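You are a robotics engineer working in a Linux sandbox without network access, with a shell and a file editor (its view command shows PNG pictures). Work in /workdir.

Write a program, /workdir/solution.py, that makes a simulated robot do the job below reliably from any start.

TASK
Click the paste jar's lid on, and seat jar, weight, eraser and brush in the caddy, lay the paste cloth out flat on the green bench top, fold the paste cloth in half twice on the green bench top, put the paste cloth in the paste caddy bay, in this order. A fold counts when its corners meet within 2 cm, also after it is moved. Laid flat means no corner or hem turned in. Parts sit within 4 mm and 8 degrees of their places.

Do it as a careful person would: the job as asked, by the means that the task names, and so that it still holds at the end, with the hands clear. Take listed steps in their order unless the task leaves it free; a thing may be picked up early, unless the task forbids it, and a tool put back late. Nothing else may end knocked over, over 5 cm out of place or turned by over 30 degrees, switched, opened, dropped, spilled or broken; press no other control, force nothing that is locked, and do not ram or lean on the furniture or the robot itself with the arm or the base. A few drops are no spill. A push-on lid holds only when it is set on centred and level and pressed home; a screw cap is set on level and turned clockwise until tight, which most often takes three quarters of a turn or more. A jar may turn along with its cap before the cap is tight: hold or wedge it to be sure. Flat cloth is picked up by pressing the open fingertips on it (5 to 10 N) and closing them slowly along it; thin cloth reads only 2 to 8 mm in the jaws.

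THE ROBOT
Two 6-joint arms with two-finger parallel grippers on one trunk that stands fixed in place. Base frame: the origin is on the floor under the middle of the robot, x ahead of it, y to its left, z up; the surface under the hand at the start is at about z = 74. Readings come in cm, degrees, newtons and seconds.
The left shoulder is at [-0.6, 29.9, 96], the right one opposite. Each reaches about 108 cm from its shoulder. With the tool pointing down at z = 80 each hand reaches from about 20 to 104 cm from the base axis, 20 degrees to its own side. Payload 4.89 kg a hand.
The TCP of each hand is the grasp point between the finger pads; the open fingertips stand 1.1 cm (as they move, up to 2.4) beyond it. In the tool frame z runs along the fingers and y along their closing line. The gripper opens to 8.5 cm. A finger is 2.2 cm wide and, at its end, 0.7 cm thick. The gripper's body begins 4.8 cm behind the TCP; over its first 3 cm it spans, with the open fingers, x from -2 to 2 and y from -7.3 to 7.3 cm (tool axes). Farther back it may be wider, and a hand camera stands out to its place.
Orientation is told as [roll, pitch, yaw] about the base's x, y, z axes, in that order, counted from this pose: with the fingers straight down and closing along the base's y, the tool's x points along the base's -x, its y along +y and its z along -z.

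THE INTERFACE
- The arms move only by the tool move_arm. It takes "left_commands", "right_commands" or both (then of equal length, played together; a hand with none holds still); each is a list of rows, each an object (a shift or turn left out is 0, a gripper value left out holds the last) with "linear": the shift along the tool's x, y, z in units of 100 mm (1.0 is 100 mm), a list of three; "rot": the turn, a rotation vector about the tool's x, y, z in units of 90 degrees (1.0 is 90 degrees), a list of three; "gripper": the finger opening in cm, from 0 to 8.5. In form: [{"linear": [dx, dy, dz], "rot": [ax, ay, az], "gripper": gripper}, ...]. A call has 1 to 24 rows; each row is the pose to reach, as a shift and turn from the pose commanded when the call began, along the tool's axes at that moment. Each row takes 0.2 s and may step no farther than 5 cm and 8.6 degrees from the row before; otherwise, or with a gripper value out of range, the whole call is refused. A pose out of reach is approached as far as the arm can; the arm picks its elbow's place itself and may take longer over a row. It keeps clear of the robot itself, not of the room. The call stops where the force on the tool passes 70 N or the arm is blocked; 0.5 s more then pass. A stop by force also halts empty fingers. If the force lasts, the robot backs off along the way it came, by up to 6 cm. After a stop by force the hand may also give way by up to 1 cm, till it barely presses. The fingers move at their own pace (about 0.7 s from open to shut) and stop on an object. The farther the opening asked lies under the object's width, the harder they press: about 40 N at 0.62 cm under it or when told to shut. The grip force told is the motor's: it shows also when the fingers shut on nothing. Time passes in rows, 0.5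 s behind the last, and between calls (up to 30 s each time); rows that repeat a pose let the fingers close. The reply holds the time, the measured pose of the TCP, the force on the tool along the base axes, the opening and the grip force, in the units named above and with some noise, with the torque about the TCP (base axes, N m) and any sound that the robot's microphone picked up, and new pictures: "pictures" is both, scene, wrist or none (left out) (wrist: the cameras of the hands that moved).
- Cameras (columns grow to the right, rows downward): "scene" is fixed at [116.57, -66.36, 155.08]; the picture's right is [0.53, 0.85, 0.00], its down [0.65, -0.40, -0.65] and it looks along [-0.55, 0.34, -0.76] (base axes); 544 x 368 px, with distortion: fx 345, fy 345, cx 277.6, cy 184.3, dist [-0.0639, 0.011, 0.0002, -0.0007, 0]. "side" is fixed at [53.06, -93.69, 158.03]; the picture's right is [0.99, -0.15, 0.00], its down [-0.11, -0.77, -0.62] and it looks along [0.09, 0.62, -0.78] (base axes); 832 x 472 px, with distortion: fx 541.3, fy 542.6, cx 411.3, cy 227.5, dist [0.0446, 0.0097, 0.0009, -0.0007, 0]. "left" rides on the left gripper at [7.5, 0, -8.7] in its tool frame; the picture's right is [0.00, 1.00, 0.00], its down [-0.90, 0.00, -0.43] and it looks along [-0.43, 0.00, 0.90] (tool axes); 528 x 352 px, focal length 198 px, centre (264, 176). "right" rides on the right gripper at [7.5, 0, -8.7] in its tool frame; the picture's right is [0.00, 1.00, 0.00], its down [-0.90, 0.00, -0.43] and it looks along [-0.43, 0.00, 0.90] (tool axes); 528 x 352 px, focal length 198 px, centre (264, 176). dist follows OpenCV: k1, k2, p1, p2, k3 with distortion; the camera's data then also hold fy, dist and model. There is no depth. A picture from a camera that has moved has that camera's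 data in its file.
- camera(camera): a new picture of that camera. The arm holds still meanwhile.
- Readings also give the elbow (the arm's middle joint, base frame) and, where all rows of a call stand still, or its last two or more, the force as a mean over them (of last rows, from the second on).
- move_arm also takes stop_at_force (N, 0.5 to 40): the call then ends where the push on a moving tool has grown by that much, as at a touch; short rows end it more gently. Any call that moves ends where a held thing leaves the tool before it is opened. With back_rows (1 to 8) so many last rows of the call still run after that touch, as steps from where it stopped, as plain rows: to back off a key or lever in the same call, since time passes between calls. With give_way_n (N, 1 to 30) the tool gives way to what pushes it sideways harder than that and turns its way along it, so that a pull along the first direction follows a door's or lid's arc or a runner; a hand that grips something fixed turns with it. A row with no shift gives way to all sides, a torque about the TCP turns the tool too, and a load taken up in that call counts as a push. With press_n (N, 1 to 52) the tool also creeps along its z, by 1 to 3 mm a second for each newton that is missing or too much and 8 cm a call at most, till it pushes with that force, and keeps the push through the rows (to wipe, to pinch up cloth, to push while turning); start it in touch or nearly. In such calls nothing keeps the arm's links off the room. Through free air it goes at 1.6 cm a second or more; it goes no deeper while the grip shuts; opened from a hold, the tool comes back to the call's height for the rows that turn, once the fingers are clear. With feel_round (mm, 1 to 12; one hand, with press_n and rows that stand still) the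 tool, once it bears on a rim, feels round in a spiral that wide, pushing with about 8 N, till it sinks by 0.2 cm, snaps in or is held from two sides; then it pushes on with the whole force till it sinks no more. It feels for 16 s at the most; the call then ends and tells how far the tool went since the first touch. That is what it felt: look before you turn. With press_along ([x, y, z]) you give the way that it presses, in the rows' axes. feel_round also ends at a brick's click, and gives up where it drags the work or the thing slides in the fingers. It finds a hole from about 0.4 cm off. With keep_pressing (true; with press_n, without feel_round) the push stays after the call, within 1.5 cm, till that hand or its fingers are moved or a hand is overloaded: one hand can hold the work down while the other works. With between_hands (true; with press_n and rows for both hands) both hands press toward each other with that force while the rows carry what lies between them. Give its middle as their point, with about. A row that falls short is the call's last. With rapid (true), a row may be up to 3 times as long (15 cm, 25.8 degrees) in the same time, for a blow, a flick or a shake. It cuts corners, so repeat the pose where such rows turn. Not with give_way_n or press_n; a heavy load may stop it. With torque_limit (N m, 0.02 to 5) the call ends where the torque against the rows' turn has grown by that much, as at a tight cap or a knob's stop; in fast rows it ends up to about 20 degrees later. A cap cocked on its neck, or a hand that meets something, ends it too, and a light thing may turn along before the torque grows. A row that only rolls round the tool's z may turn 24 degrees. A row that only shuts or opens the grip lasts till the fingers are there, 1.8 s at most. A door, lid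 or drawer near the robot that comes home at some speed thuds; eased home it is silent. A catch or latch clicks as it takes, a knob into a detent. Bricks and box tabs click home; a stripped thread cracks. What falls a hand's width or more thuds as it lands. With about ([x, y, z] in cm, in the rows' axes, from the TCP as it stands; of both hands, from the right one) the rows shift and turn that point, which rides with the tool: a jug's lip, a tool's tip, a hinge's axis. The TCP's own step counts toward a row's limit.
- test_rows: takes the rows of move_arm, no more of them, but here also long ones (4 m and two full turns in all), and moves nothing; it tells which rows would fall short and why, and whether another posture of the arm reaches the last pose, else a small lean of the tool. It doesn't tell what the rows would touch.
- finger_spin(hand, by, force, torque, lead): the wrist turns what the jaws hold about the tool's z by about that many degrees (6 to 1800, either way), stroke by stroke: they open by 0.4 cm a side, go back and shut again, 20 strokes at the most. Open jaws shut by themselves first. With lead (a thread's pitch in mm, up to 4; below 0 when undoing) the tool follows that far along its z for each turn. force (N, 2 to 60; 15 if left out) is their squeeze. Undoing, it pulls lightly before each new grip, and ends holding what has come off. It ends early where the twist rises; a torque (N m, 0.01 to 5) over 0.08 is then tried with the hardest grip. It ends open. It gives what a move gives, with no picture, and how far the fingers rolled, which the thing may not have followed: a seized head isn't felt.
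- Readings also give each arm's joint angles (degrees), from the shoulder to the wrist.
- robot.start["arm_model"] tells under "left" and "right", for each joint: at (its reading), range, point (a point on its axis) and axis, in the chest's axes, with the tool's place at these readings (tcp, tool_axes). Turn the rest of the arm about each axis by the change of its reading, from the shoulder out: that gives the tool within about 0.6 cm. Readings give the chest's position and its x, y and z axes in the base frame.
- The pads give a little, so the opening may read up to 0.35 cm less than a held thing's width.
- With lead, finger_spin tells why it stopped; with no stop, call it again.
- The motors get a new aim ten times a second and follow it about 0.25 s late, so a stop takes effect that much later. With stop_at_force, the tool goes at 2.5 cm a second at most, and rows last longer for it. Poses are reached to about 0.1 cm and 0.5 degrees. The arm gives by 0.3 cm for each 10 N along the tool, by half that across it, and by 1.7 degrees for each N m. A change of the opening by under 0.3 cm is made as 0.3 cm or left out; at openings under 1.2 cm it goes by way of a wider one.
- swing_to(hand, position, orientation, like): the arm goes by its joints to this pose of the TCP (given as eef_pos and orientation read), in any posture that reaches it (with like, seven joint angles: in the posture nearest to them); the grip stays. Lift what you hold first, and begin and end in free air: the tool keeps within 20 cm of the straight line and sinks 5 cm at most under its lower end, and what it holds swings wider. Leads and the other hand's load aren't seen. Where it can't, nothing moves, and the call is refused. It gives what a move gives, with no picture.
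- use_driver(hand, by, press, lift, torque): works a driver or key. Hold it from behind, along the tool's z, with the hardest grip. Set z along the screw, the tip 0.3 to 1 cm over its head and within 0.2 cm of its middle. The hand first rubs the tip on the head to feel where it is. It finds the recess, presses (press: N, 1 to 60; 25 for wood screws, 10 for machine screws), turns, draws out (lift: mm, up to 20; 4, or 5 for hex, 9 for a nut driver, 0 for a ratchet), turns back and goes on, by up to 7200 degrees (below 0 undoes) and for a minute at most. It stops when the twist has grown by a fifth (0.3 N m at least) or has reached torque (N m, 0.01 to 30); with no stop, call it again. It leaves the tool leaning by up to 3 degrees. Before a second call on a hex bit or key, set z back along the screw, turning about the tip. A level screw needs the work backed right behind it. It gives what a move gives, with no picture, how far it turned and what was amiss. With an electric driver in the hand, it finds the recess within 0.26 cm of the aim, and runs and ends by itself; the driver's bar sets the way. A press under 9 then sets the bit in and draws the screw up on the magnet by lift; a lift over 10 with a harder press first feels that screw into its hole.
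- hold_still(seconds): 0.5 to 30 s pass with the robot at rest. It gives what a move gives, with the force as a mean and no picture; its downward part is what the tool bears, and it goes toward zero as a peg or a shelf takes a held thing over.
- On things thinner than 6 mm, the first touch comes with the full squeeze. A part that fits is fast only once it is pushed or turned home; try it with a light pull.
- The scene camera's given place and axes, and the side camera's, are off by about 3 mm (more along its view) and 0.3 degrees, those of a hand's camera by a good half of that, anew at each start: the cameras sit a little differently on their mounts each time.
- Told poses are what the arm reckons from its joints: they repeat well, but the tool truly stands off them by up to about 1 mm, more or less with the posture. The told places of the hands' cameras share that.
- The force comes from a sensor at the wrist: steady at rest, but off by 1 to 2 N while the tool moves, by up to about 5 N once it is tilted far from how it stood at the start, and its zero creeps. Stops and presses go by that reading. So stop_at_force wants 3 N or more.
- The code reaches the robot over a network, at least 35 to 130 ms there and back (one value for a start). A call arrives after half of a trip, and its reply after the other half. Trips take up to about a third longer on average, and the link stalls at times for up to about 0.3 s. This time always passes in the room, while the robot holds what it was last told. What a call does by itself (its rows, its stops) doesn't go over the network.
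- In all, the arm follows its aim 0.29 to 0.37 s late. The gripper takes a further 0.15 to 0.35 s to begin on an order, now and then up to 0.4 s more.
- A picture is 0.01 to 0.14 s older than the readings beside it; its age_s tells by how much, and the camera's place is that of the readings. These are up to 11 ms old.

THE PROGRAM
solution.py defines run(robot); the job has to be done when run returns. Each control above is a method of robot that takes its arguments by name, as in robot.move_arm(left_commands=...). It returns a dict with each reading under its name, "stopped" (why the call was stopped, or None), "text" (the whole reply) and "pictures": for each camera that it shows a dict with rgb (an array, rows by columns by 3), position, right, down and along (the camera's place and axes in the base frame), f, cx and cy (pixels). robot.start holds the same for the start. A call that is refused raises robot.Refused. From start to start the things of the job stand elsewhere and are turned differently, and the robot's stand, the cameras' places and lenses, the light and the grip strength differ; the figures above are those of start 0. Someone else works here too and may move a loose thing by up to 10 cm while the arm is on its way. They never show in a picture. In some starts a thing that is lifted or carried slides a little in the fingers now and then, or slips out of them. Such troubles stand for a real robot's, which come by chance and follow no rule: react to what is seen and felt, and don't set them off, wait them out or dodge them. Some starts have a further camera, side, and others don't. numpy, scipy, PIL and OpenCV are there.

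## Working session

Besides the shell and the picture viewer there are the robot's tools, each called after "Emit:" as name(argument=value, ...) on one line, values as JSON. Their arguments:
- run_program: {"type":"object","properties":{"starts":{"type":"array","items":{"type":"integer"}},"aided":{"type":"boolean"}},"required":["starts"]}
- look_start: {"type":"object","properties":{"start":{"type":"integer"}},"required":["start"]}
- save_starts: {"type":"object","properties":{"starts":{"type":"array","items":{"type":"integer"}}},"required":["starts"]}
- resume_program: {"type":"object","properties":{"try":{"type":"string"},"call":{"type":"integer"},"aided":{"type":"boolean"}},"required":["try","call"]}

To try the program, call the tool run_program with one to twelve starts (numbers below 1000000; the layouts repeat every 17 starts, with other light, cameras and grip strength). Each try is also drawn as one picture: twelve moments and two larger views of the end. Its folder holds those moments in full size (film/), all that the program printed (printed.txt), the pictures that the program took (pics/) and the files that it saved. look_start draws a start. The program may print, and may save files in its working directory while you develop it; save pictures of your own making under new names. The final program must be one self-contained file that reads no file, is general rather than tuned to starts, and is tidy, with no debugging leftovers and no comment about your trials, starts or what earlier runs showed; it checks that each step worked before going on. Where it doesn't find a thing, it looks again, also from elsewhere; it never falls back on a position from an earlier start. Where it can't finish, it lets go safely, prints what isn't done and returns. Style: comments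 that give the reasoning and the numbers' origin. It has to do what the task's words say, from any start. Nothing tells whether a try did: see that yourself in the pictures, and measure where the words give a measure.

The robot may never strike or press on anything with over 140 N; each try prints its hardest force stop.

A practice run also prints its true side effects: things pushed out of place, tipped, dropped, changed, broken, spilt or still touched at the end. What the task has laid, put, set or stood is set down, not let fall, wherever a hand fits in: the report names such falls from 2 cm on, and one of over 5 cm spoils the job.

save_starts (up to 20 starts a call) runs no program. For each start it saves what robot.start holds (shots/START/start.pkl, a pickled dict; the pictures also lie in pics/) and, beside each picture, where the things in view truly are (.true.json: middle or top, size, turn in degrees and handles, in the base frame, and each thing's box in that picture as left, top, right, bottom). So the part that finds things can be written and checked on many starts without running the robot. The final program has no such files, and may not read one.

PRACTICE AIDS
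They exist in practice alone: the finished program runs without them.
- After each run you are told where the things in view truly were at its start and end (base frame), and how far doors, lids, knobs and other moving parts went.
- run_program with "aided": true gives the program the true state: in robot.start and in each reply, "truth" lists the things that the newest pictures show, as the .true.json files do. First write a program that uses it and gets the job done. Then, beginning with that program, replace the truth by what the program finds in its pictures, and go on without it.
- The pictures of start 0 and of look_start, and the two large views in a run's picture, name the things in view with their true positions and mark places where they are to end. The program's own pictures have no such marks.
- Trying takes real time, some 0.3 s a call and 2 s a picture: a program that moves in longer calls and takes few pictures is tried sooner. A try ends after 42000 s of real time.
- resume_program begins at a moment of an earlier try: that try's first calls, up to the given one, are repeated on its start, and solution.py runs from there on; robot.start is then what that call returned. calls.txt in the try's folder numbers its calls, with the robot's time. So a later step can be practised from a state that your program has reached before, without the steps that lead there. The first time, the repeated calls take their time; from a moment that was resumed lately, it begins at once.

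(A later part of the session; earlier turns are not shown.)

```bash
cd /workdir; cat dev/src/c_view.py dev/src/c_fit.py
```

```text
# ---------------------------------------------------------------- pictures

BENCH = 74.0    # height of the bench top, from the interface


def project(shot, points):
    """Pixel columns and rows of points, with OpenCV's lens model where the camera has one."""
    d = np.asarray(points, float) - shot["position"]
    depth = np.maximum(d @ shot["along"], 1e-3)
    x, y = d @ shot["right"] / depth, d @ shot["down"] / depth
    if shot.get("dist") is not None:
        k1, k2, p1, p2, k3 = shot["dist"]
        r = np.minimum(x * x + y * y, 4)
        gain = 1 + r * (k1 + r * (k2 + r * k3))
        x, y = (x * gain + 2 * p1 * x * y + p2 * (r + 2 * x * x),
                y * gain + 2 * p2 * x * y + p1 * (r + 2 * y * y))
    return np.stack([shot["f"] * x + shot["cx"], shot.get("fy", shot["f"]) * y + shot["cy"]], -1)


def on_level(shot, pixels, z):
    """Where the rays through these pixels of a hand's camera meet the level z."""
    x, y = np.moveaxis((pixels - np.array([shot["cx"], shot["cy"]])) / shot["f"], -1, 0)
    rays = shot["along"] + x[..., None] * shot["right"] + y[..., None] * shot["down"]
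    return shot["position"][:2] + rays[..., :2] * (z - shot["position"][2]) / np.minimum(rays[..., 2:], -1e-3)


def sample(image, pixels):
    rows = np.moveaxis(pixels[..., ::-1] - 0.5, -1, 0)
    return np.stack([ndimage.map_coordinates(image[..., c], rows, float, 1, "nearest")
                     for c in range(image.shape[2])], -1)


class Plan:
    """A picture redrawn as a map of the level plane z, within a box of the working frame."""

    def __init__(self, shot, low, high, z=BENCH, scale=5, rows=1000):
        self.low, self.scale = np.array(low, float), scale
        self.x, self.y = np.meshgrid(*[np.arange(a, b, 1 / scale) for a, b in zip(low, high)], indexing="ij")
        pixels = project(shot, np.stack([self.x, self.y, np.full_like(self.x, z)], -1))
        self.seen = np.all((pixels > 1) & (pixels < [shot["rgb"].shape[1] - 1, min(rows, len(shot["rgb"]) - 1)]), -1)
        self.rgb = sample(shot["rgb"], pixels) + 1

    def outline(self, mask):
        rings = cv2.findContours(mask.astype(np.uint8), cv2.RETR_EXTERNAL, cv2.CHAIN_APPROX_NONE)[0]
        return max(rings, key=cv2.contourArea)[:, 0, ::-1] / self.scale + self.low


def tints(rgb):
    """Redness, blueness and brightness as logarithms, so that dim and bright light look alike."""
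    log = np.log(rgb)
    return log[..., 0] - log[..., 1], log[..., 2] - log[..., 1], log[..., 1]


def tints_off_bench(rgb, seen=True):
    """The tints less the bench's own, which takes out the camera's colour cast. The bench is
    the greenest thing in view."""
    red, blue, light = tints(ndimage.gaussian_filter(rgb, (0.8, 0.8, 0)))
    seen = np.broadcast_to(seen, red.shape)
    lit = seen & (light > np.percentile(light[seen], 90) - 0.7)
    green = red + blue
    bench = lit & (red < np.percentile(red[lit & (green < np.percentile(green[lit], 60))], 10) + 0.06)
    return [t - np.median(t[bench]) for t in (red, blue, light)]


def largest(mask):
    labels, count = ndimage.label(mask)
    return ndimage.binary_fill_holes(labels == 1 + np.argmax(np.bincount(labels.ravel(), minlength=2)[1:]))


def cloth_mask(plan, allowed=True):
    """The cloth is yellow, or burnt out to white in sunlight. Sure patches of cloth and of
    other things are grown until they meet at the sharpest edge between them."""
    red, blue, light = tints_off_bench(plan.rgb, plan.seen)
    yellow = (red > 0.1) & (blue < -0.2 - 1.6 * np.maximum(red - 0.27, 0))
    smooth = ndimage.gaussian_filter(plan.rgb, (1, 1, 0))
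    burnt = np.all(smooth[..., :2] > 0.955 * np.percentile(smooth[plan.seen], 99.5, 0)[:2], -1) & (red > 0.07)
    like = (yellow & (light > -0.7) | burnt & (blue < 0.12)) & plan.seen & allowed
    core = largest(ndimage.binary_erosion(like, iterations=3))
    if core.sum() < 4 * plan.scale ** 2:
        return core & False
    seeds = core + 2 * ~ndimage.binary_dilation(like, iterations=3) * ~core
    seeds[~ndimage.binary_dilation(core, iterations=3 * plan.scale)] = 2
    colours = np.clip(128 + np.stack([500 * red, 150 * blue, 100 * light], -1) - [60, 0, 0], 0, 255)
    grown = cv2.watershed(colours.astype(np.uint8), seeds.astype(np.int32))
    return largest(ndimage.binary_opening(grown != 2) & ndimage.binary_dilation(grown == 1))


def quadrilateral(outline):
    """The four points of an outline that span the largest area, anticlockwise."""
    hull = cv2.convexHull(outline.astype(np.float32))[:, 0].astype(float)
    side = hull[None] - hull[:, None]
    area = side[:, :, None, 0] * side[:, None, :, 1] - side[:, :, None, 1] * side[:, None, :, 0]
    i, j = np.unravel_index(np.argmax(area.max(2) - area.min(2)), area.shape[:2])
    return hull[[i, area[i, j].argmin(), j, area[i, j].argmax()]]


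# ---------------------------------------------------------------- fitting shapes to pictures

FINGER_ROW = 195    # in a hand's picture the fingertips begin just below this row


def line(a, b, z, foot=False, step=0.5):
    """Edge points as rows of x, y, z, the edge's direction, and whether it is at the foot."""
    a, b = np.array(a, float), np.array(b, float)
    count = max(3, round(norm(b - a) / step))
    return np.array([[*(a + (b - a) * (k + 1) / (count + 1)), z, *(b - a) / norm(b - a), foot] for k in range(count)])


def box(x, y, z, foot=False, step=0.5):
    corners = [(x[0], y[0]), (x[1], y[0]), (x[1], y[1]), (x[0], y[1])]
    return np.concatenate([line(a, b, z, foot, step) for a, b in zip(corners, corners[1:] + corners[:1])])


def ring(radius, z, foot=False, centre=(0, 0)):
    return np.array([[*(centre + radius * unit(a)), z, *unit(a + 90), foot] for a in range(0, 360, 10)])


def placed(shape, pose):
    """The points of a shape whose origin is at pose: x, y, z and its turn about the vertical."""
    return shape[:, :3] @ spin(pose[3]).T + pose[:3]


def remounted(shot, error):
    """A picture's camera, shifted and turned along its own axes by six numbers (cm, degrees)."""
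    axes = np.array([shot["right"], shot["down"], shot["along"]])
    right, down, along = Rotation.from_rotvec(error[3:], degrees=True).as_matrix().T @ axes
    return {**shot, "position": shot["position"] + error[:3] @ axes, "right": right, "down": down, "along": along}


class Edges:
    """The colour edges of a picture. Hue counts more than light, which shadows change too."""

    def __init__(self, shot, blur=0.9, rows=FINGER_ROW):
        self.shot, self.rows = shot, min(rows, len(shot["rgb"]) - 3)
        red, blue, light = tints(shot["rgb"].astype(np.float32) + 40)
        smooth = cv2.GaussianBlur(np.dstack([light, 2 * red, 2 * blue]), (0, 0), blur)
        self.slopes = [np.float32(blur * slope) for slope in np.gradient(smooth, axis=(1, 0))]

    def visible(self, shape, pose):
        """The part of a shape that the picture can show, and the edges' normals in it."""
        points, along = placed(shape, pose), np.pad(turned(shape[:, 3:5], pose[3]), ((0, 0), (0, 1)))
        pixels = project(self.shot, points)
        facing = np.cross(self.shot["position"] - points, along)[:, 2] > 0
        keep = (facing | (shape[:, 5] == 0)) & np.all(
            (pixels > 3) & (pixels < [self.shot["rgb"].shape[1] - 3, self.rows]), 1)
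        way = project(self.shot, points[keep] + 0.01 * along[keep]) - pixels[keep]
        return shape[keep], way[:, ::-1] * [1, -1] / np.linalg.norm(way, axis=1, keepdims=True)

    def strength(self, pixels, normals):
        """How sharply the colour changes across an edge at these pixels, and not along it."""
        at_pixels = np.float32(pixels - 0.5)
        du, dv = (cv2.remap(slope, at_pixels, None, cv2.INTER_LINEAR) for slope in self.slopes)
        u, v = normals[:, :1], normals[:, 1:]
        across, along = np.linalg.norm(du * u + dv * v, axis=-1), np.linalg.norm(dv * u - du * v, axis=-1)
        return np.maximum(across - 0.6 * along, 0)

    def search(self, shape, pose, reach, swing, step):
        """The pose, within reach (cm) and swing (degrees), at which most edges are met."""
        size = np.linalg.norm(shape[:, :2], axis=1).mean()
        line_of = np.linspace(-reach, reach, 2 * round(reach / step) + 1)
        shifts = np.array([[x, y, 0] for x in line_of for y in line_of])
        best = 0.0, np.array(pose, float)
        for turn in np.linspace(-swing, swing, 2 * round(np.radians(swing) * size / step) + 1):
            trial = pose + np.array([0, 0, 0, turn])
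            part, normals = self.visible(shape, trial)
            if len(part) > 12:
                found = self.strength(project(self.shot, placed(part, trial) + shifts[:, None]), normals)
                scores = (found / (found + 0.07)).mean(1)
                if scores.max() > best[0]:
                    best = scores.max(), trial + [*shifts[scores.argmax()], 0]
        return best[1]

    def matches(self, shape, pose, reach):
        """Pairs points of the shape with the sharpest edge within reach (pixels) across them."""
        part, normals = self.visible(shape, pose)
        if len(part) == 0:
            return part, normals, normals, np.zeros(0)
        steps = np.arange(-reach, reach + 0.01, 0.25)
        pixels = project(self.shot, placed(part, pose))
        found = ndimage.gaussian_filter1d(self.strength(pixels + steps[:, None, None] * normals, normals), 1.5, 0, mode="nearest")
        peak, every = found.argmax(0), np.arange(len(part))
        inner = np.clip(peak, 1, len(steps) - 2)
        before, top, after = (found[inner + k, every] for k in (-1, 0, 1))
        offset = steps[inner] + 0.125 * np.clip((after - before) / (2 * top - before - after + 1e-9), -2, 2)
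        return part, normals, pixels + offset[:, None] * normals, (peak == inner) * top / (top + 0.02)


def adjust(pairs, shots, pose, leeway, width):
    """Robust least squares over paired edge points. The unknowns are the pose and the camera's
    error (see remounted), each held to its first value within its leeway."""
    start = values = np.array([*pose, *np.zeros(6)])
    weights = np.concatenate([pair[3] for pair in pairs])

    def misses(v):
        return np.concatenate([((project(remounted(shot, v[4:]), placed(part, v[:4])) - target) * normals).sum(1)
                               for shot, (part, normals, target, _) in zip(shots, pairs)])

    for width in (3 * width, width):
        # Pixels along one edge err alike, so each counts as known to 1.5 pixels only.
        trust = weights / np.hypot(1, misses(values) / width) / 1.5
        values = least_squares(lambda v: np.append(trust * misses(v), (v - start) / leeway),
                               values, x_scale=leeway, max_nfev=4).x
    found = (np.abs(misses(values)) < 1) & (weights > 0.4)
    return values[:4], found.sum() / max(len(found), 20), values[4:]


def settle(edges, shape, pose, swing, rise=0):
    """Draws a pose that is right to about two pixels onto the edges."""
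    leeway = np.array([1, 1, rise, swing, *np.zeros(6)]) + 1e-4
    for width in (3, 2, 1.5):
        pose, share, _ = adjust([edges.matches(shape, pose, width)], [edges.shot], pose, leeway, 0.3 * width)
    return pose, share


def fit(shot, shape, pose, reach, swing=0, rise=0, rows=FINGER_ROW):
    """The pose of a shape near a guess, and the share of its edges that bear it out. It may lie
    within reach (cm) aside, swing (degrees) turned and rise (cm) higher or lower. The search
    steps by three pixels on a blurred picture, then by one."""
    pixel = norm(shot["position"] - pose[:3]) / shot["f"]
    size = np.linalg.norm(shape[:, :2], axis=1).mean()
    coarse, sharp, fits = Edges(shot, 2.2, rows), Edges(shot, 0.9, rows), []
    for lift in np.linspace(-rise, rise, 2 * round(rise / 0.4) + 1):
        found = coarse.search(shape, pose + np.array([0, 0, lift, 0]), reach, swing, 3 * pixel)
        found = sharp.search(shape, found, 5 * pixel, min(swing, np.degrees(3 * pixel / size)), pixel)
        fits.append(settle(sharp, shape, found, swing, rise))
    return max(fits, key=lambda found: found[1])


def calibrate(shots, shape, pose):
    """A hand camera's error, from pictures of one shape taken with the wrist rolled differently.
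    The leeways are the interface's figures for how differently a camera sits."""
    poses = [fit(shot, shape, pose, 1.5, 3, 0.8)[0] for shot in shots]
    error = np.zeros(6)
    for width in (2, 2, 1.5):
        pairs = [Edges(remounted(shot, error)).matches(shape, seen, width) for shot, seen in zip(shots, poses)]
        pose, share, error = adjust(pairs, shots, pose, np.array([2, 2, 1e-4, 5, 0.2, 0.2, 0.4, 0.2, 0.2, 0.2]), 0.6)
        poses = [pose] * len(shots)
    return pose, share, error
```

```bash
cd /workdir; cat dev/src/d_things.py dev/src/x_dev.py dev/parts_dev.py
```

```text
# ---------------------------------------------------------------- the things

# All sizes are measured from close pictures. The caddy's origin is the middle of its bay;
# its pockets lie in a row on the bay's right, and the brush's forks beyond them.
CADDY = np.concatenate([
    box((-10.6, 10.6), (-10.4, 10.4), 2.8), box((-10, 10), (-9.8, 9.8), 2.8),
    box((-10.6, 10.6), (-20.7, 10.4), 0, foot=True, step=1),
    *[line(a, b, z) for z, y0, y1 in ((2.0, -17.5, -10.4), (0.8, -20.7, -17.5))
      for a, b in (((-10.6, y1), (-10.6, y0)), ((-10.6, y0), (10.6, y0)), ((10.6, y0), (10.6, y1)))],
    ring(2.6, 2.0, centre=(6.8, -13.97)), ring(2.08, 2.0, centre=(-7.16, -13.97)),
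    box((-1.84, 1.3), (-16.05, -11.89), 2.0)])
TRAY = np.concatenate([box((-10, 10), (-11.3, 11.3), 1.8), box((-9.7, 9.7), (-11, 11), 1.8),
                       box((-10, 10), (-11.3, 11.3), 0, foot=True, step=1)])


@dataclass
class Part:
    name: str
    shape: np.ndarray       # its edges, turned as it lies in the caddy, the origin at its foot
    height: float
    colour: Callable        # of its top, from the tints relative to the bench
    width: float = 0        # between the jaws
    tips: float = 0         # height of the fingertips over its foot, clear of the pocket's rim
    seat: tuple = ()        # where its foot belongs in the caddy
    depth: float = 1.2      # of that seat below its rim
    turns: tuple = ()       # the turns at which it looks the same; none if it is round


def is_blue(red, blue, light):
    return (blue > 0.3) & (red < 0.25)


LID = Part("lid", np.concatenate([ring(2.6, 1.15), ring(2.6, 0, foot=True)]), 1.2, is_blue, 5.2, 0.2)
OPEN_JAR = Part("jar", np.concatenate([ring(2.4, 4.8), ring(2.5, 0.1, foot=True)]), 4.8,
                lambda red, blue, light: (abs(red - 0.24) < 0.15) & (abs(blue - 0.1) < 0.2) & (light > -0.2))
JAR = Part("jar", np.concatenate([ring(2.6, 5.25), ring(2.5, 0.1, foot=True)]), 5.3, is_blue,
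           5.2, 3.1, (6.8, -13.97, 0.8))
WEIGHT = Part("weight", np.concatenate([ring(2, 2.3), ring(1.05, 4.3)[::2], ring(2, 0.05, foot=True)]), 4.3,
              lambda red, blue, light: (blue < -0.3) & (red > 0.2), 4.0, 1.4, (-7.16, -13.97, 0.8))
ERASER = Part("eraser", np.concatenate([box((-1.5, 1.5), (-2, 2), z, z < 1, 0.3) for z in (2.75, 0.05)]), 2.8,
              lambda red, blue, light: (red > 0.1) & (blue > -0.03) & (light > -0.8),
              4.0, 1.5, (-0.27, -13.97, 0.8), turns=(0, 180))
# The red handle reaches from -8.5 to 3 cm; ferrule and bristles point toward the jar.
BRUSH = Part("brush", np.concatenate([*[line((-8.5, y), (3, y), 0.65) for y in (-0.7, 0.7)],
                                      *[line((x, -0.6), (x, 0.6), 0.8, step=0.15) for x in (-8.5, 3, 5.5, 8.5)]]),
             1.3, lambda red, blue, light: (red > 0.45) & (blue > -0.08) & (light < red - 0.55), 1.5, 0.2, (0, -19.1, 2.2), 1.1, (0,))


class Sight:
    """A hand's picture, sorted by colour into the green bench and the things on it."""

    def __init__(self, shot):
        self.shot = shot
        self.tints = tints_off_bench(shot["rgb"][:FINGER_ROW] + 1.0)
        self.things = (self.tints[0] > 0.12) | (np.abs(self.tints[1]) > 0.25)

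    def outline_of(self, part, pose):
        return cv2.convexHull(np.int32(project(self.shot, placed(part.shape, pose)).clip(-500, 1000)))

    def body(self, part, pose):
        return cv2.fillConvexPoly(np.zeros(self.things.shape, np.uint8), self.outline_of(part, pose), 1)

    def shows(self, part, pose):
        """Whether the part's colour fills a good share of its outline at this pose."""
        body = self.body(part, pose) > 0
        return body.any() and part.colour(*self.tints)[body].mean() > 0.3

    def match(self, part, pose):
        """Shifts the part's outline by up to 2 cm to where it is filled with a thing of the right
        colour and has bench around it. Returns a score from 0 to 1 and the pose."""
        body = self.body(part, pose)
        if body.sum() < 0.6 * cv2.contourArea(self.outline_of(part, pose)) or not body.any():
            return 0, pose
        rim = cv2.dilate(body, np.ones((9, 9), np.uint8)) - body
        left, top, width, height = cv2.boundingRect(rim | body)
        reach = round(2 * self.shot["f"] / norm(self.shot["position"] - pose[:3]))

        def mean(image, mask):
            window = np.pad(image, reach, "edge")[top:top + height + 2 * reach, left:left + width + 2 * reach]
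            mask = np.float32(mask[top:top + height, left:left + width])
            return cv2.matchTemplate(np.float32(window), mask / mask.sum(), cv2.TM_CCORR)

        scores = (mean(self.things, body) ** 2 - mean(self.things, rim)) * np.minimum(
            mean(part.colour(*self.tints), body) / 0.45, 1)
        middle = pose[:3] + [0, 0, part.height / 2]
        shift = np.array(np.unravel_index(scores.argmax(), scores.shape)[::-1]) - reach
        moved = on_level(self.shot, project(self.shot, middle) + shift, middle[2])
        return scores.max(), np.array([*moved, *pose[2:]])

    def find(self, part):
        """The pose of a part that stands on the bench, or None. Each patch of its colour is
        tried; the best is then fitted to the edges."""
        labels, count = ndimage.label(ndimage.binary_erosion(part.colour(*self.tints)))
        guesses = []
        for label in np.flatnonzero(np.bincount(labels.ravel())[1:] > 15) + 1:
            spot = on_level(self.shot, np.argwhere(labels == label)[:, ::-1] + 0.5, BENCH + 0.7 * part.height)
            spread, ways = np.linalg.eigh(np.cov(spot.T))
            centre, way = spot.mean(0), ways[:, 1]
            if spread[1] > 25 or not (-2 < centre[0] < 50 and -70 < centre[1] < 19):
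                continue
            if part is BRUSH:
                guesses += [[*(centre + 2.75 * way), BENCH, bearing(way)] for way in (way, -way)]
            else:
                guesses += [[*centre, BENCH, turn] for turn in (range(0, 180, 10) if part.turns else [0])]
        matches = [self.match(part, np.array(guess)) for guess in guesses]
        score, pose = max(matches, key=lambda match: match[0], default=(0, None))
        part.share=[round(float(max([m[0] for m in matches if norm(m[1][:2]-pose[:2])>2]+[0])),2),round(float(score),2)]  #D
        if score < 0.45:
            return None
        return settle(Edges(self.shot), part.shape, self.match(part, pose)[1], 10 if part.turns else 0)[0]

    def clutter(self, part, pose):
        """Places within 10 cm of a part where something else is on the bench."""
        others = ndimage.binary_opening(self.things) & (cv2.dilate(self.body(part, pose), np.ones((9, 9), np.uint8)) == 0)
        places = on_level(self.shot, np.argwhere(others)[::3, ::-1] + 0.5, BENCH + 1.5)
        return places[(np.linalg.norm(places - pose[:2], axis=1) < 10) & (places[:, 0] > 1.5)]
import glob,os,re,pickle,json,time
LOG=open('log.txt','w')
def log(*a): print(*a,file=LOG,flush=True)
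def startno():
    m=re.search(r'start(\d+)',os.getcwd()); return int(m.group(1)) if m else None
def runno(): return int(re.search(r'runs/(\d+)',os.getcwd()).group(1))
class Dev(Rig):
    def __init__(s,robot):
        super().__init__(robot); s.truth={}; s.n=0; s.first=robot.start; s.tag='v'
        if robot.start['time']>1:
            s.first=pickle.load(open('/workdir/shots/%d/start.pkl'%(startno()%17),'rb'))
            for f in glob.glob('/workdir/shots/%d/pics/*.true.json'%(startno()%17)): s.tr({'truth':json.load(open(f))['things']})
        s.tr(robot.start)
        t=s.truth['green bench top']; s.axes=spin(t['yaw']+90); s.origin=at(t['top'],0)-s.axes@[39,-49.1,0]
    def shoulder(s,hand): return s.local(s.first["chest position"]+np.array(s.first["arm_model"][hand]["point"][0])@s.first["chest axes"])
    def tr(s,o):
        for t in o.get('truth') or []: s.truth[t['name']]=t
    def call(s,c,**a):
        o=super().call(c,**a); s.tr(o); s.ncall=getattr(s,'ncall',0)+1
        if o.get('stopped') and 'stop_at_force' not in a: log('  STOP',o['time'],o['stopped'][:100])
        if 'short' in o.get('text',''): log('  SHORT',o['time'],[l for l in o['text'].split('\n') if 'short' in l][0][:200])
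        return o
    def corners(s): return s.local(s.truth['paste cloth']['own_corners'])
    def picture(s,c):
        p=dict(super().picture(c)); s.n+=1; q=dict(p); q['truth']=json.loads(json.dumps(s.truth)); q['frame']=(s.origin,bearing(s.axes[:,0])); q['hand']=(c,s.pose(c),s.width(c)) if c in OTHER else None
        if 'paste cloth' in s.truth: q['corners']=s.corners(); q['open']=s.truth['paste cloth']['lies_open']
        pickle.dump(q,open('p%03d_%s.pkl'%(s.n,s.tag),'wb')); return p
    def cam(s,c,tag):
        old,s.tag=s.tag,tag; p=s.picture(c); s.tag=old; return p
    def note(s,tag): s.cam('right',tag); s.cl(tag)
    def st(s,h,tag=''):
        l=s.last; p,R=s.pose(h); y,le=yaw_and_lean(R); log(tag,'t',l['time'],h,p.round(1),round(y),le.round(),'F',l[h+'_contact_force'],'w',l[h+'_grip_width'])
    def cl(s,tag=''):
        log(tag,'#%d'%s.ncall,str((s.corners()-[0,0,74]).round(1).tolist()).replace(', ',' '),s.truth['paste cloth']['lies_open'],round(s.truth['paste cloth']['top_z']-74,1))
    def report(s,tag):
        C=s.corners(); c=C[:,:2].mean(0); log(tag,'#%d'%s.ncall,round(max(norm(p[:2]-q[:2]) for p in C for q in C),1),c.round(1),str((C-at(c,74)).round(1).tolist()).replace(', ',' '),s.truth['paste cloth']['lies_open'])
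NAMES={'lid':'jar lid','jar':'paste jar','weight':'brass weight','eraser':'eraser','brush':'paste brush'}
HEIGHT={'lid':1.2,'jar':5.2,'weight':4.3,'eraser':2.8,'brush':1.3}
RADIUS={'lid':2.6,'jar':2.6,'weight':2.0,'eraser':2.4,'brush':.75}
TIPZ={'lid':.2,'jar':3.1,'weight':1.25,'eraser':1.35,'brush':.2}
SEAT={'jar':(37.8,-14.05,74.8),'weight':(23.9,-14.05,74.8),'eraser':(30.75,-14.05,74.8),'brush':(31,-19.1,76.2)}
def where(b,n):
    t=b.truth[NAMES[n]]; return b.local(t['centre'])[:2],t['yaw']-bearing(b.axes[:,0])+(90 if n=='brush' else 0)
def obstacles(b,skip):
    O=[]
    for n in NAMES:
        if n==skip: continue
        c,a=where(b,n)
        O+=[(*(c+s*unit(a)),RADIUS[n],HEIGHT[n]) for s in (np.arange(-8,8.1,1) if n=='brush' else [0])]
    O+=[(20.7,y,.3,3.4) for y in np.arange(-20,11,1.)]+[(20.5,y,.3,1.8) for y in np.arange(-46,-23,1.)]
    return np.array(O)
def room(O,c,yaw,w):
    q=turned(O[:,:2]-c,-yaw); far=w/2+1.5+np.clip(O[:,3]-2,0,3)*.7
    return float(np.min(np.hypot(np.maximum(abs(q[:,0])-1.1,0),np.maximum(abs(q[:,1])-far,0))-O[:,2]))
def grasp(n,foot,yaw,lean,w):
    R=tool(yaw,lean*unit(yaw)); c=.5 if n in('lid','brush') else .8
    return foot+[0,0,TIPZ[n]+1.1*abs(R[2,0])-c*R[2,2]]-(tip_length(w)-c)*R[:,2],R
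def plan(b,h,n,c,a,to):
    O=obstacles(b,n); w0=2*RADIUS[n]; opts=[]
    if n=='eraser': pairs=[(a+90+i*180,j*180,4.0,0) for i in(0,1) for j in(0,1)]+[(a+i*180,90+j*180,3.0,12) for i in(0,1) for j in(0,1)]
    elif n=='brush': pairs=[(a+i*180,j*180,1.3,0) for i in(0,1) for j in(0,1)]
    else: pairs=[(b.outward(h,c)+i,b.outward(h,to),w0,0) for i in range(-90,91,10)]
    for y0,y1,w,cost in pairs:
        for lean in sorted(range(-30,27,2),key=abs):
            P=[grasp(n,at(c,74),y0,lean,w),grasp(n,to,y1,lean,w)]
            if all(b.stretch(h,p+[0,0,4],R)<b.SPAN for p,R in P):
                rolls=[abs(wrap(y-b.heading(h,*p))) for y,p in zip((y0,y1),P)]
                if max(rolls)<168: opts.append((cost+abs(lean)+sum(rolls)*.03+25*max(0,1.0-room(O,c,y0,w)),y0,y1,lean,w))
                break
    return min(opts)[1:]
def above(b,h,p,R,z):
    q=at(p,z)
    while b.stretch(h,q,R)>b.SPAN: q=q-at(unit(b.outward(h,q)),0)*.5
    return q,R
def snd(r): return [l for l in r['text'].split('\n') if not re.match(r'(left|right|chest|time)',l)]
def carry_part(b,h,n,to):
    for k in range(3):
        c,a=where(b,n); y0,y1,lean,w=plan(b,h,n,c,a,to); p,R=grasp(n,at(c,74),y0,lean,w)
        b.travel(h,*above(b,h,p,R,85),85,grip=8.5); b.cam(h,'over_'+n)
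        if norm(where(b,n)[0]-c)<.3: break
        log('moved',n,(where(b,n)[0]-c).round(1))
    b.go(h,(p+[0,0,HEIGHT[n]-TIPZ[n]+.7],R),grip=w+1.6); b.go(h,(p,R),step=1.5,stop_at_force=8); b.grip(h,0)
    q,R1=grasp(n,to,y1,lean,w)
    b.go(h,(p+[0,0,4],R),above(b,h,p,R,87),above(b,h,q,R1,87),(q+[0,0,4],R1),(q+[0,0,1.4],R1))
    r=b.go(h,(q-[0,0,.6],R1),step=.4,stop_at_force=4); dz=b.pose(h)[0][2]-q[2]
    if n=='lid':
        r=b.call('move_arm',**{h+'_commands':[{}]*4},press_n=30,press_along=b.plumb(h)); log('press',round(dz,2),round(b.pose(h)[0][2]-q[2],2),b.last[h+'_contact_force'],snd(r))
    elif dz>.45 and n!='brush':
        r=b.call('move_arm',**{h+'_commands':[{}]*4},press_n=10,press_along=b.plumb(h),feel_round=4)
    b.grip(h,w+.9); p,R=b.pose(h); b.go(h,(p+[0,0,4],R),above(b,h,p,R,87),grip=w+.9); b.cam(h,'set_'+n)
    t=b.truth[NAMES[n]]; log('SET',n,round(dz,2),(b.local(t['centre'])-to).round(2),t['foot_top_z'],t['tilt'],(b.local(b.truth['paste caddy bay']['top'])[:2]-[31,0]).round(1))
def parts(b):
    h=min(('left','right'),key=lambda h:norm(b.shoulder(h)[:2]-[37.8,-14])); b.park(OTHER[h]); b.tag='strip'
    for y in (-30,-2): b.view(h,[11,y],98)
    carry_part(b,h,'lid',at(where(b,'jar')[0],78.0))
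    for n in SEAT: carry_part(b,h,n,np.array(SEAT[n]))
```

```bash
cd /workdir; cat dev/src/e_cloth.py dev/e9.py
```

```text
# ---------------------------------------------------------------- the cloth

SIDE = 25.0         # the cloth's edge, measured
OVERHANG = 2.8      # enough for the pads, and little enough that a hem doesn't droop
MARGIN = 1.5        # from a corner to the middle of the 2.2 cm wide finger
SLANT = 60          # of the fingers from the vertical, so that one of them gets under a hem
X, Y = np.eye(2)


class ClothWork:
    """Flattening, folding and stowing, in the frame of the bench: x runs inward from its front
    edge, y to the left. A hem is slid out over that edge and taken with one finger under it
    and one on top: unlike a pinch, that leaves no ridge and keeps the layers as they lie."""

    def __init__(self, rig, y):
        self.rig, self.y = rig, y
        # Where the right shoulder stands close, that hand points askew to keep its wrist off it.
        aim = next((a for a in range(0, -45, -5) if self.elbow_room(y - SIDE / 2 + MARGIN, a)), -45)
        self.aims = {"right": aim, "left": aim * 0.75}
        self.tips = {}

    def elbow_room(self, y, aim=0):
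        point, axes = self.slanted(at([0, y], BENCH), aim, 90)
        return norm((self.rig.wrist("right", point, axes)[0] - self.rig.shoulder("right"))[:2]) > 31

    # -- seeing

    def outline_in(self, shot, y):
        plan = Plan(shot, (-7, y - 28), (SIDE + 4, y + 28), BENCH + 0.2)
        mask = cloth_mask(plan)
        if not mask.any():
            raise Trouble("the cloth is not to be seen")
        return plan.outline(mask)

    def outline(self, around, height=100):
        self.rig.park("left")
        return self.outline_in(self.rig.view("right", around, height, 0), around[1])

    @staticmethod
    def side(outline, outward, within=30):
        """The ends, anticlockwise, of the longest straight side that faces about this bearing."""
        best = []
        for facing in np.arange(outward - within, outward + within + 0.1, 1.0):
            out, along = outline @ unit(facing), outline @ unit(facing + 90)
            rim = out > out.max() - 0.7
            best.append((rim.sum() - out[rim].std(), facing, rim))
        _, facing, rim = max(best, key=lambda b: b[0])
        along = outline[rim] @ unit(facing + 90)
        line = np.polyfit(along, outline[rim] @ unit(facing), 1)
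        return np.array([s * unit(facing + 90) + np.polyval(line, s) * unit(facing) for s in (along.min(), along.max())])

    @staticmethod
    def lacking(outline):
        """How far the outline stays, at the worst, inside the square that fits it best."""
        points = outline.astype(np.float32)
        centre, _, angle = cv2.minAreaRect(points)
        corners = [centre + turned([SIDE / 2, SIDE / 2], angle + a) for a in range(0, 360, 90)]
        rim = [a + s * (b - a) for a, b in zip(corners, np.roll(corners, 1, 0)) for s in np.arange(0, 1, 0.1)]
        return -min(cv2.pointPolygonTest(points, tuple(p), True) for p in rim)

    # -- sliding

    def slide(self, place, line, *stations):
        """Presses the open fingertips, set along line, on the cloth and leads them through
        each (place, turn). The pads hold the cloth better than the bench does."""
        rig, turn = self.rig, stations[-1][1]
        yaw = rig.facing("right", place, line + 90 + turn / 2) - turn / 2
        rig.travel("right", at(place, BENCH + 3.2), tool(yaw), BENCH + 9, grip=8.5)
        rig.shift("right", [0, 0, -3], step=1, stop_at_force=3.5)
        height = rig.pose("right")[0][2]
        rig.go("right", *[(at(to, height), tool(yaw + turn)) for to, turn in stations], step=1.2, turn=4, press_n=4)
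        rig.rise("right", 6)

    def present(self, side, y, depth, askew=0, dip=False):
        """Slides a side out over the edge, its middle to y. Turned askew, only one end stands
        out. With dip it goes farther first: hanging, a turned-in corner falls open."""
        along = side[1] - side[0]
        turn = wrap(-90 + askew - bearing(along))
        place = side.mean(0) + depth * unit(bearing(along) + 90)
        to = np.array([norm(along) / 2 * abs(unit(askew)[1]) - OVERHANG, y]) + depth * unit(askew)
        self.slide(place, bearing(along), *[([1.6, y], turn * 1.05)] * dip, (to, turn * 1.05))

    # -- holding a hem

    @staticmethod
    def slanted(tip, aim, roll, slant=SLANT):
        """Shut fingertips at tip, pointing along aim. At a roll of 90 the camera is on their
        right, at -90 on their left; the jaws then close in an upright plane."""
        axes = tool(aim + roll, slant * unit(aim))
        return tip - tip_length(0) * axes[:, 2], axes

    def bite(self, holds):
        """Shuts each hand on the overhang; holds gives it (y, aim, roll). The nearer corner of
        the pads stays 0.7 cm off the bench."""
        rig, poses = self.rig, {}
        for hand, (y, aim, roll) in holds.items():
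            self.tips[hand] = at([-0.7 - 0.8 * abs(unit(aim)[1]), y + unit(aim)[1]], BENCH + 0.3)
            point, axes = poses[hand] = self.slanted(self.tips[hand], aim, roll)
            rig.travel(hand, point - at(5 * unit(aim), 0), axes, BENCH + 12, grip=6)
        rig.move({hand: [pose] for hand, pose in poses.items()}, step=2)
        rig.grip(holds, 0)
        for hand in holds: rig.st(hand,'bite')  #D
        rig.cl('bitten'); rig.cam(hand,'bite')  #D
        return min(rig.width(hand) for hand in holds) > 0.1

    def let_go(self, aims):
        """Opens a little, and draws the lower finger out from under the cloth."""
        rig = self.rig
        rig.grip(aims, 1.6)
        poses = {hand: rig.pose(hand) for hand in aims}
        rig.move({hand: [(poses[hand][0] + at(-back * unit(aim), up), None) for back, up in ((3.5, 0.3), (4, 6))]
                  for hand, aim in aims.items()}, step=1.5)

    def take_hem(self, outline):
        out = outline[outline[:, 0] < -1.3, 1]
        log('take',out.min().round(1),out.max().round(1))  #D
        if not self.bite({"right": (out.min() + MARGIN, self.aims["right"], 90),
                          "left": (out.max() - MARGIN, self.aims["left"], -90)}):
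            raise Trouble("the hem was missed")

    def held_at(self, hand, x, height, y, turn=0):
        """The pose that brings the middle of the held hem's fingertips to x, y and height."""
        offset = self.tips[hand][:2] - np.mean(list(self.tips.values()), 0)[:2]
        return self.slanted(at([x, y] + turned(offset, turn), BENCH + height), self.aims[hand], 90 if hand == "right" else -90)

    def lead(self, profile, step, y=None, turn=0):
        self.rig.move({hand: [self.held_at(hand, x, height, self.y if y is None else y, turn) for x, height in profile]
                       for hand in OTHER}, step=step)

    def bring_out(self, side, y, dip):
        """Returns the outline once the side overhangs evenly."""
        for _ in range(3):
            self.present(side, y, 9.5, dip=dip)
            self.rig.tag='out'  #D
            outline = self.outline([9, y])
            side, dip = self.side(outline, 180), False
            self.rig.cl('out %s'%side.round(1).tolist())  #D
            if np.abs(side[:, 0] + OVERHANG).max() < 0.7:
                break
        return outline

    def relay(self, side):
        """Hangs the cloth from one side and trails it down a shallow ramp toward the robot, so
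        that the lower hem grazes the bench instead of rolling under."""
        self.take_hem(self.bring_out(side, self.y, norm(side[1] - side[0]) < SIDE - 1.5))
        far = next(x for x in np.arange(24, 0, -0.5)
                   if all(self.rig.stretch(hand, *self.held_at(hand, x, 25, self.y)) < self.rig.SPAN for hand in OTHER))
        self.lead([(0, 4), (8, 16), (far, 26)], 4)
        self.rig.note('hang')  #D
        self.lead([(far, 23.7), (far - 6, 21), (far - 10, 18.3), (far - 17, 11), (0, 4), (-5, 1)], 1.7)
        self.rig.cl('down')  #D
        self.let_go(self.aims)
        self.rig.cl('free')  #D
        self.rig.park("left")
        self.slide([7, self.y], 90, ([14.6, self.y], 0))

    def fold_under(self, outline):
        """The first fold: half of the cloth is drawn up over the edge, then the held hem comes
        back over the lower one. That way the cloth needn't turn over in the fingers."""
        self.take_hem(self.bring_out(self.side(outline, 180), self.y, False))
        self.lead([(-1, 5), (-3, 14), (-7, 20)], 3.5)
        self.rig.cl('hang')  #D
        self.lead([(6, 18), (15, 14), (16.5, 10.5), (12, 7), (7, 4.5)], 1.7)
        self.rig.cl('half'); self.rig.tag='half'  #D
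        corners = []
        for hand, way in (("left", 1), ("right", -1)):
            seen = self.outline_in(self.rig.picture(hand), self.y)
            corners.append(seen[np.argmax(seen @ [-1, way])])
        log('lower corners',np.round(corners,1).tolist())  #D
        corners = self.fix(corners)  #D
        x, y = np.mean(corners, 0)
        y += np.mean([unit(aim)[1] for aim in self.aims.values()])
        x += OVERHANG + np.mean(list(self.tips.values()), 0)[0]
        self.lead([(x + 1.5, 2.6), (x, 1.7)], 1, y, wrap(bearing(corners[0] - corners[1]) - 90))
        self.rig.note('down')  #D
        self.let_go(self.aims)

    def fold_over(self, outline):
        """The second fold: the right end is taken at its corners and rolled over to the left."""
        rig, askew = self.rig, -15
        y = next(y for y in np.arange(self.y, 0) if self.elbow_room(y - SIDE / 2 + MARGIN))
        self.present(self.side(outline, 180), y, 5.5, askew)
        rig.tag='out2'  #D
        left, right = self.side(self.outline([6, y], 96), 180 + askew)
        rig.cl('strip %s %s'%(left.round(1),right.round(1)))  #D
        if not self.bite({"right": (right[1] + MARGIN, 0, -90)}):
            raise Trouble("the corners were missed")
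        start, along = self.tips["right"][:2], (left - right) / norm(left - right)
        end = start - 2 * ((start - (left + right) / 2) @ along) * along
        aim = 2 * wrap(bearing(along) - 90)
        def pose(share, height, roll, slant):
            return self.slanted(at(start + share * (end - start), BENCH + height), share * aim, roll, slant)
        rig.go("right", *[pose(*p) for p in self.arc[:3]], step=1.5)
        rig.note('peak'); rig.cam('scene','peak')  #D
        rig.go("right", *[pose(*p) for p in self.arc[3:]], step=1.5)
        rig.note('arc')  #D
        rig.go("right", pose(1, 2.1, 90, SLANT), step=1)
        rig.note('arcend')  #D
        self.let_go({"right": aim})

    def stow(self, outline, bay):
        rig = self.rig
        side = self.side(outline, 170, 35)
        self.present(side, side[:, 1].mean(), 5, self.askew)
        rig.tag='out3'  #D
        stack = self.side(self.outline([4, side[:, 1].mean()], 92), 180 + self.askew)[0]
        rig.report('OVER %s'%stack.round(1))  #D
        hand = min(OTHER, key=lambda hand: norm(rig.shoulder(hand)[:2] - bay))
        rig.park(OTHER[hand])
        roll = 90 if hand == "right" else -90
        if not self.bite({hand: (stack[1] - MARGIN, 0, roll)}):
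            raise Trouble("the corners were missed")
        y = self.tips[hand][1]
        rig.go(hand, *[self.slanted(at([x, y], BENCH + height), 0, roll, slant)
                       for x, height, slant in ((0, 4, 55), (4, 12, 45), (9, 20, 40))], step=2)
        def pose(x, height, slant=40):
            return self.slanted(at(bay + [x, 3.5], BENCH + 0.8 + height), 0, roll, slant)
        rig.go(hand, pose(6, 19), step=3.5)
        rig.cam('scene','hang'); rig.report('HANG')  #D
        rig.go(hand, pose(6, 13), pose(3, 10), pose(-2, 5), pose(-3.5, 2.2), step=1.5)
        rig.cam(hand,'down'); rig.report('DOWN')  #D
        rig.grip(hand, 2.2)
        point = rig.pose(hand)[0]
        rig.go(hand, (point + [-2.5, 0, 1], None), (point + [-3, 0, 7], None), step=1.5)
        rig.tag='bay'; rig.view(hand, bay, 90); rig.report('BAY')  #D

DRY=False
STARTS=[0,4,5,8,12,13,1,2,3,10,11,9]
def push_tray(b,x):
    t=b.truth['drip tray']; c=b.local(t['centre']); a=wrap(t['yaw']-bearing(b.axes[:,0]),90)
    g=c[:2]+turned([-9.85,7.5],a); h='right'; R=tool(b.facing(h,g,a+90))
    b.travel(h,at(g,77.3),R,84,grip=2.5); b.grip(h,0)
    b.shift(h,[x-g[0],0,0],step=2); b.grip(h,2.5); b.rise(h,7)
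def drag(b,h,g,lie,yd,off=-40,d=4,w=5):
    yaw=b.facing(h,g,lie+90)
    if abs(wrap(yaw+off-lie-b.heading(h,at([-8,yd],90))))>150 and norm(yaw_and_lean(b.level_jaws(h,at(g+4*unit(lie),75),yaw)[1])[1])<1: yaw+=180
    for k in range(3):
        p=g+unit(lie)*(d+.4*k); b.travel(h,*b.level_jaws(h,at(p,75.6),yaw,w),82,grip=w+.6*k)
        b.shift(h,[0,0,-2.5],step=1,stop_at_force=4); b.grip(h,0,press_n=8,press_along=b.plumb(h)); b.rise(h,3)
        if b.width(h)>.1: break
    else: raise Trouble('tray pinch')
    y1=yaw+off-lie; rc=b.reaching
    b.go(h,rc(h,at(p,95),yaw),rc(h,at(p-[6,0],112),yaw),rc(h,[-8,yd,112],y1),step=4.8)
    b.go(h,rc(h,[-8,yd,79],y1),rc(h,[1,yd,78],y1),rc(h,[23,yd,77.8],y1),step=3)
    b.grip(h,3); b.rise(h,5)
ARCS=[[(.03,3,-80,62),(.25,7.5,-45,70),(.5,9.5,0,75),(.7,7.5,45,70),(.87,4.3,78,62)],
      [(.03,3,-80,60),(.25,7.5,-45,60),(.5,9.5,0,60),(.7,7.5,45,60),(.87,4.3,78,60)],
      [(.03,3,-70,66),(.25,7,-20,80),(.5,8,30,85),(.7,6.5,65,80),(.87,4.3,85,68)]]
def job(b,k):
    skew=b.shoulder('left')[0]<-69; yc=-35 if skew else -61; yd=-37 if skew else -61
    W=ClothWork(b,yc); W.arc=ARCS[k%3]; W.askew=[0,20][k%2]; log(W.aims)
    def fix(c):
        C=b.corners(); C=C[np.argsort(C[:,2])[:2],:2]; C=C[np.argsort(-C[:,1])]
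        return c if np.abs(C-c).max()<.8 or DRY else C
    W.fix=fix
    if not DRY:
        if skew: parts(b)
        g=b.corners()[1][:2]+4*unit(52); h=min(('right','left'),key=lambda h:norm(yaw_and_lean(b.level_jaws(h,at(g,75),b.facing(h,g,142))[1])[1]))
        b.park(OTHER[h]); b.tag='tray'; b.view(h,[28,-36],97)
        if skew: push_tray(b,29); b.view(h,[35,-36],97)
        drag(b,h,b.corners()[1][:2],52,yd)
    else:
        def poly(c): c=np.array(c,float); return np.concatenate([np.linspace(c[i],c[(i+1)%4],100,endpoint=False) for i in range(4)])
        def oi(shot,y):
            t=b.tag; box=lambda x0,x1,y0,y1:poly([[x0,y+y0],[x1,y+y0],[x1,y+y1],[x0,y+y1]])
            if t=='laid': return poly([[-4,y],[13,y-17],[24,y],[13,y+16]])
            if t=='out2': return turned(box(0,12.5,0,25)-[0,y],-15)+[-2.8,y-12]
            return {'out':box(-2.8,22.2,-12.5,12.5),'relaid':box(.6,25.6,-12.5,12.5),'half':box(1,14,-12.5,12.5),'fold1':box(1,14,-12.5,12.5),'fold2':box(1,14,-6,6),'out3':box(-2.8,9.7,-6,6)}[t]
        W.outline_in=oi; W.slide=lambda *a:None; ob=W.bite; W.bite=lambda h:ob(h) or True
    b.tag='laid'; o=W.outline([11,yd]); b.cl('laid')
    sides=[W.side(o,a,25) for a in (-135,135)]
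    for n in range(3):
        L=[norm(s[1]-s[0]) for s in sides]; log('sides',np.round(L,1)); L[0]+=1
        W.relay(sides[int(np.argmax(L))]); b.tag='relaid'; o=W.outline([13,yc]); b.cl('RELAID %.1f'%W.lacking(o))
        if W.lacking(o)<1.2: break
        sides=[W.side(o,a,20) for a in (180,90,-90)]
    W.fold_under(o); b.tag='fold1'; o=W.outline([7,yc],96); b.cl('FOLD1')
    W.fold_over(o); b.tag='fold2'; o=W.outline([7,b.pose('right')[0][1]-6],92); b.report('FOLD2')
    W.stow(o,np.array([31.,0]))
def run(robot):
    b=Dev(robot); t0=time.time()
    try: job(b,STARTS.index(startno()))
    except Trouble as e: log('ABORT',e); b.cam('right','abort')
    except Exception:
        import traceback; log(traceback.format_exc())
    print(time.time()-t0)
```

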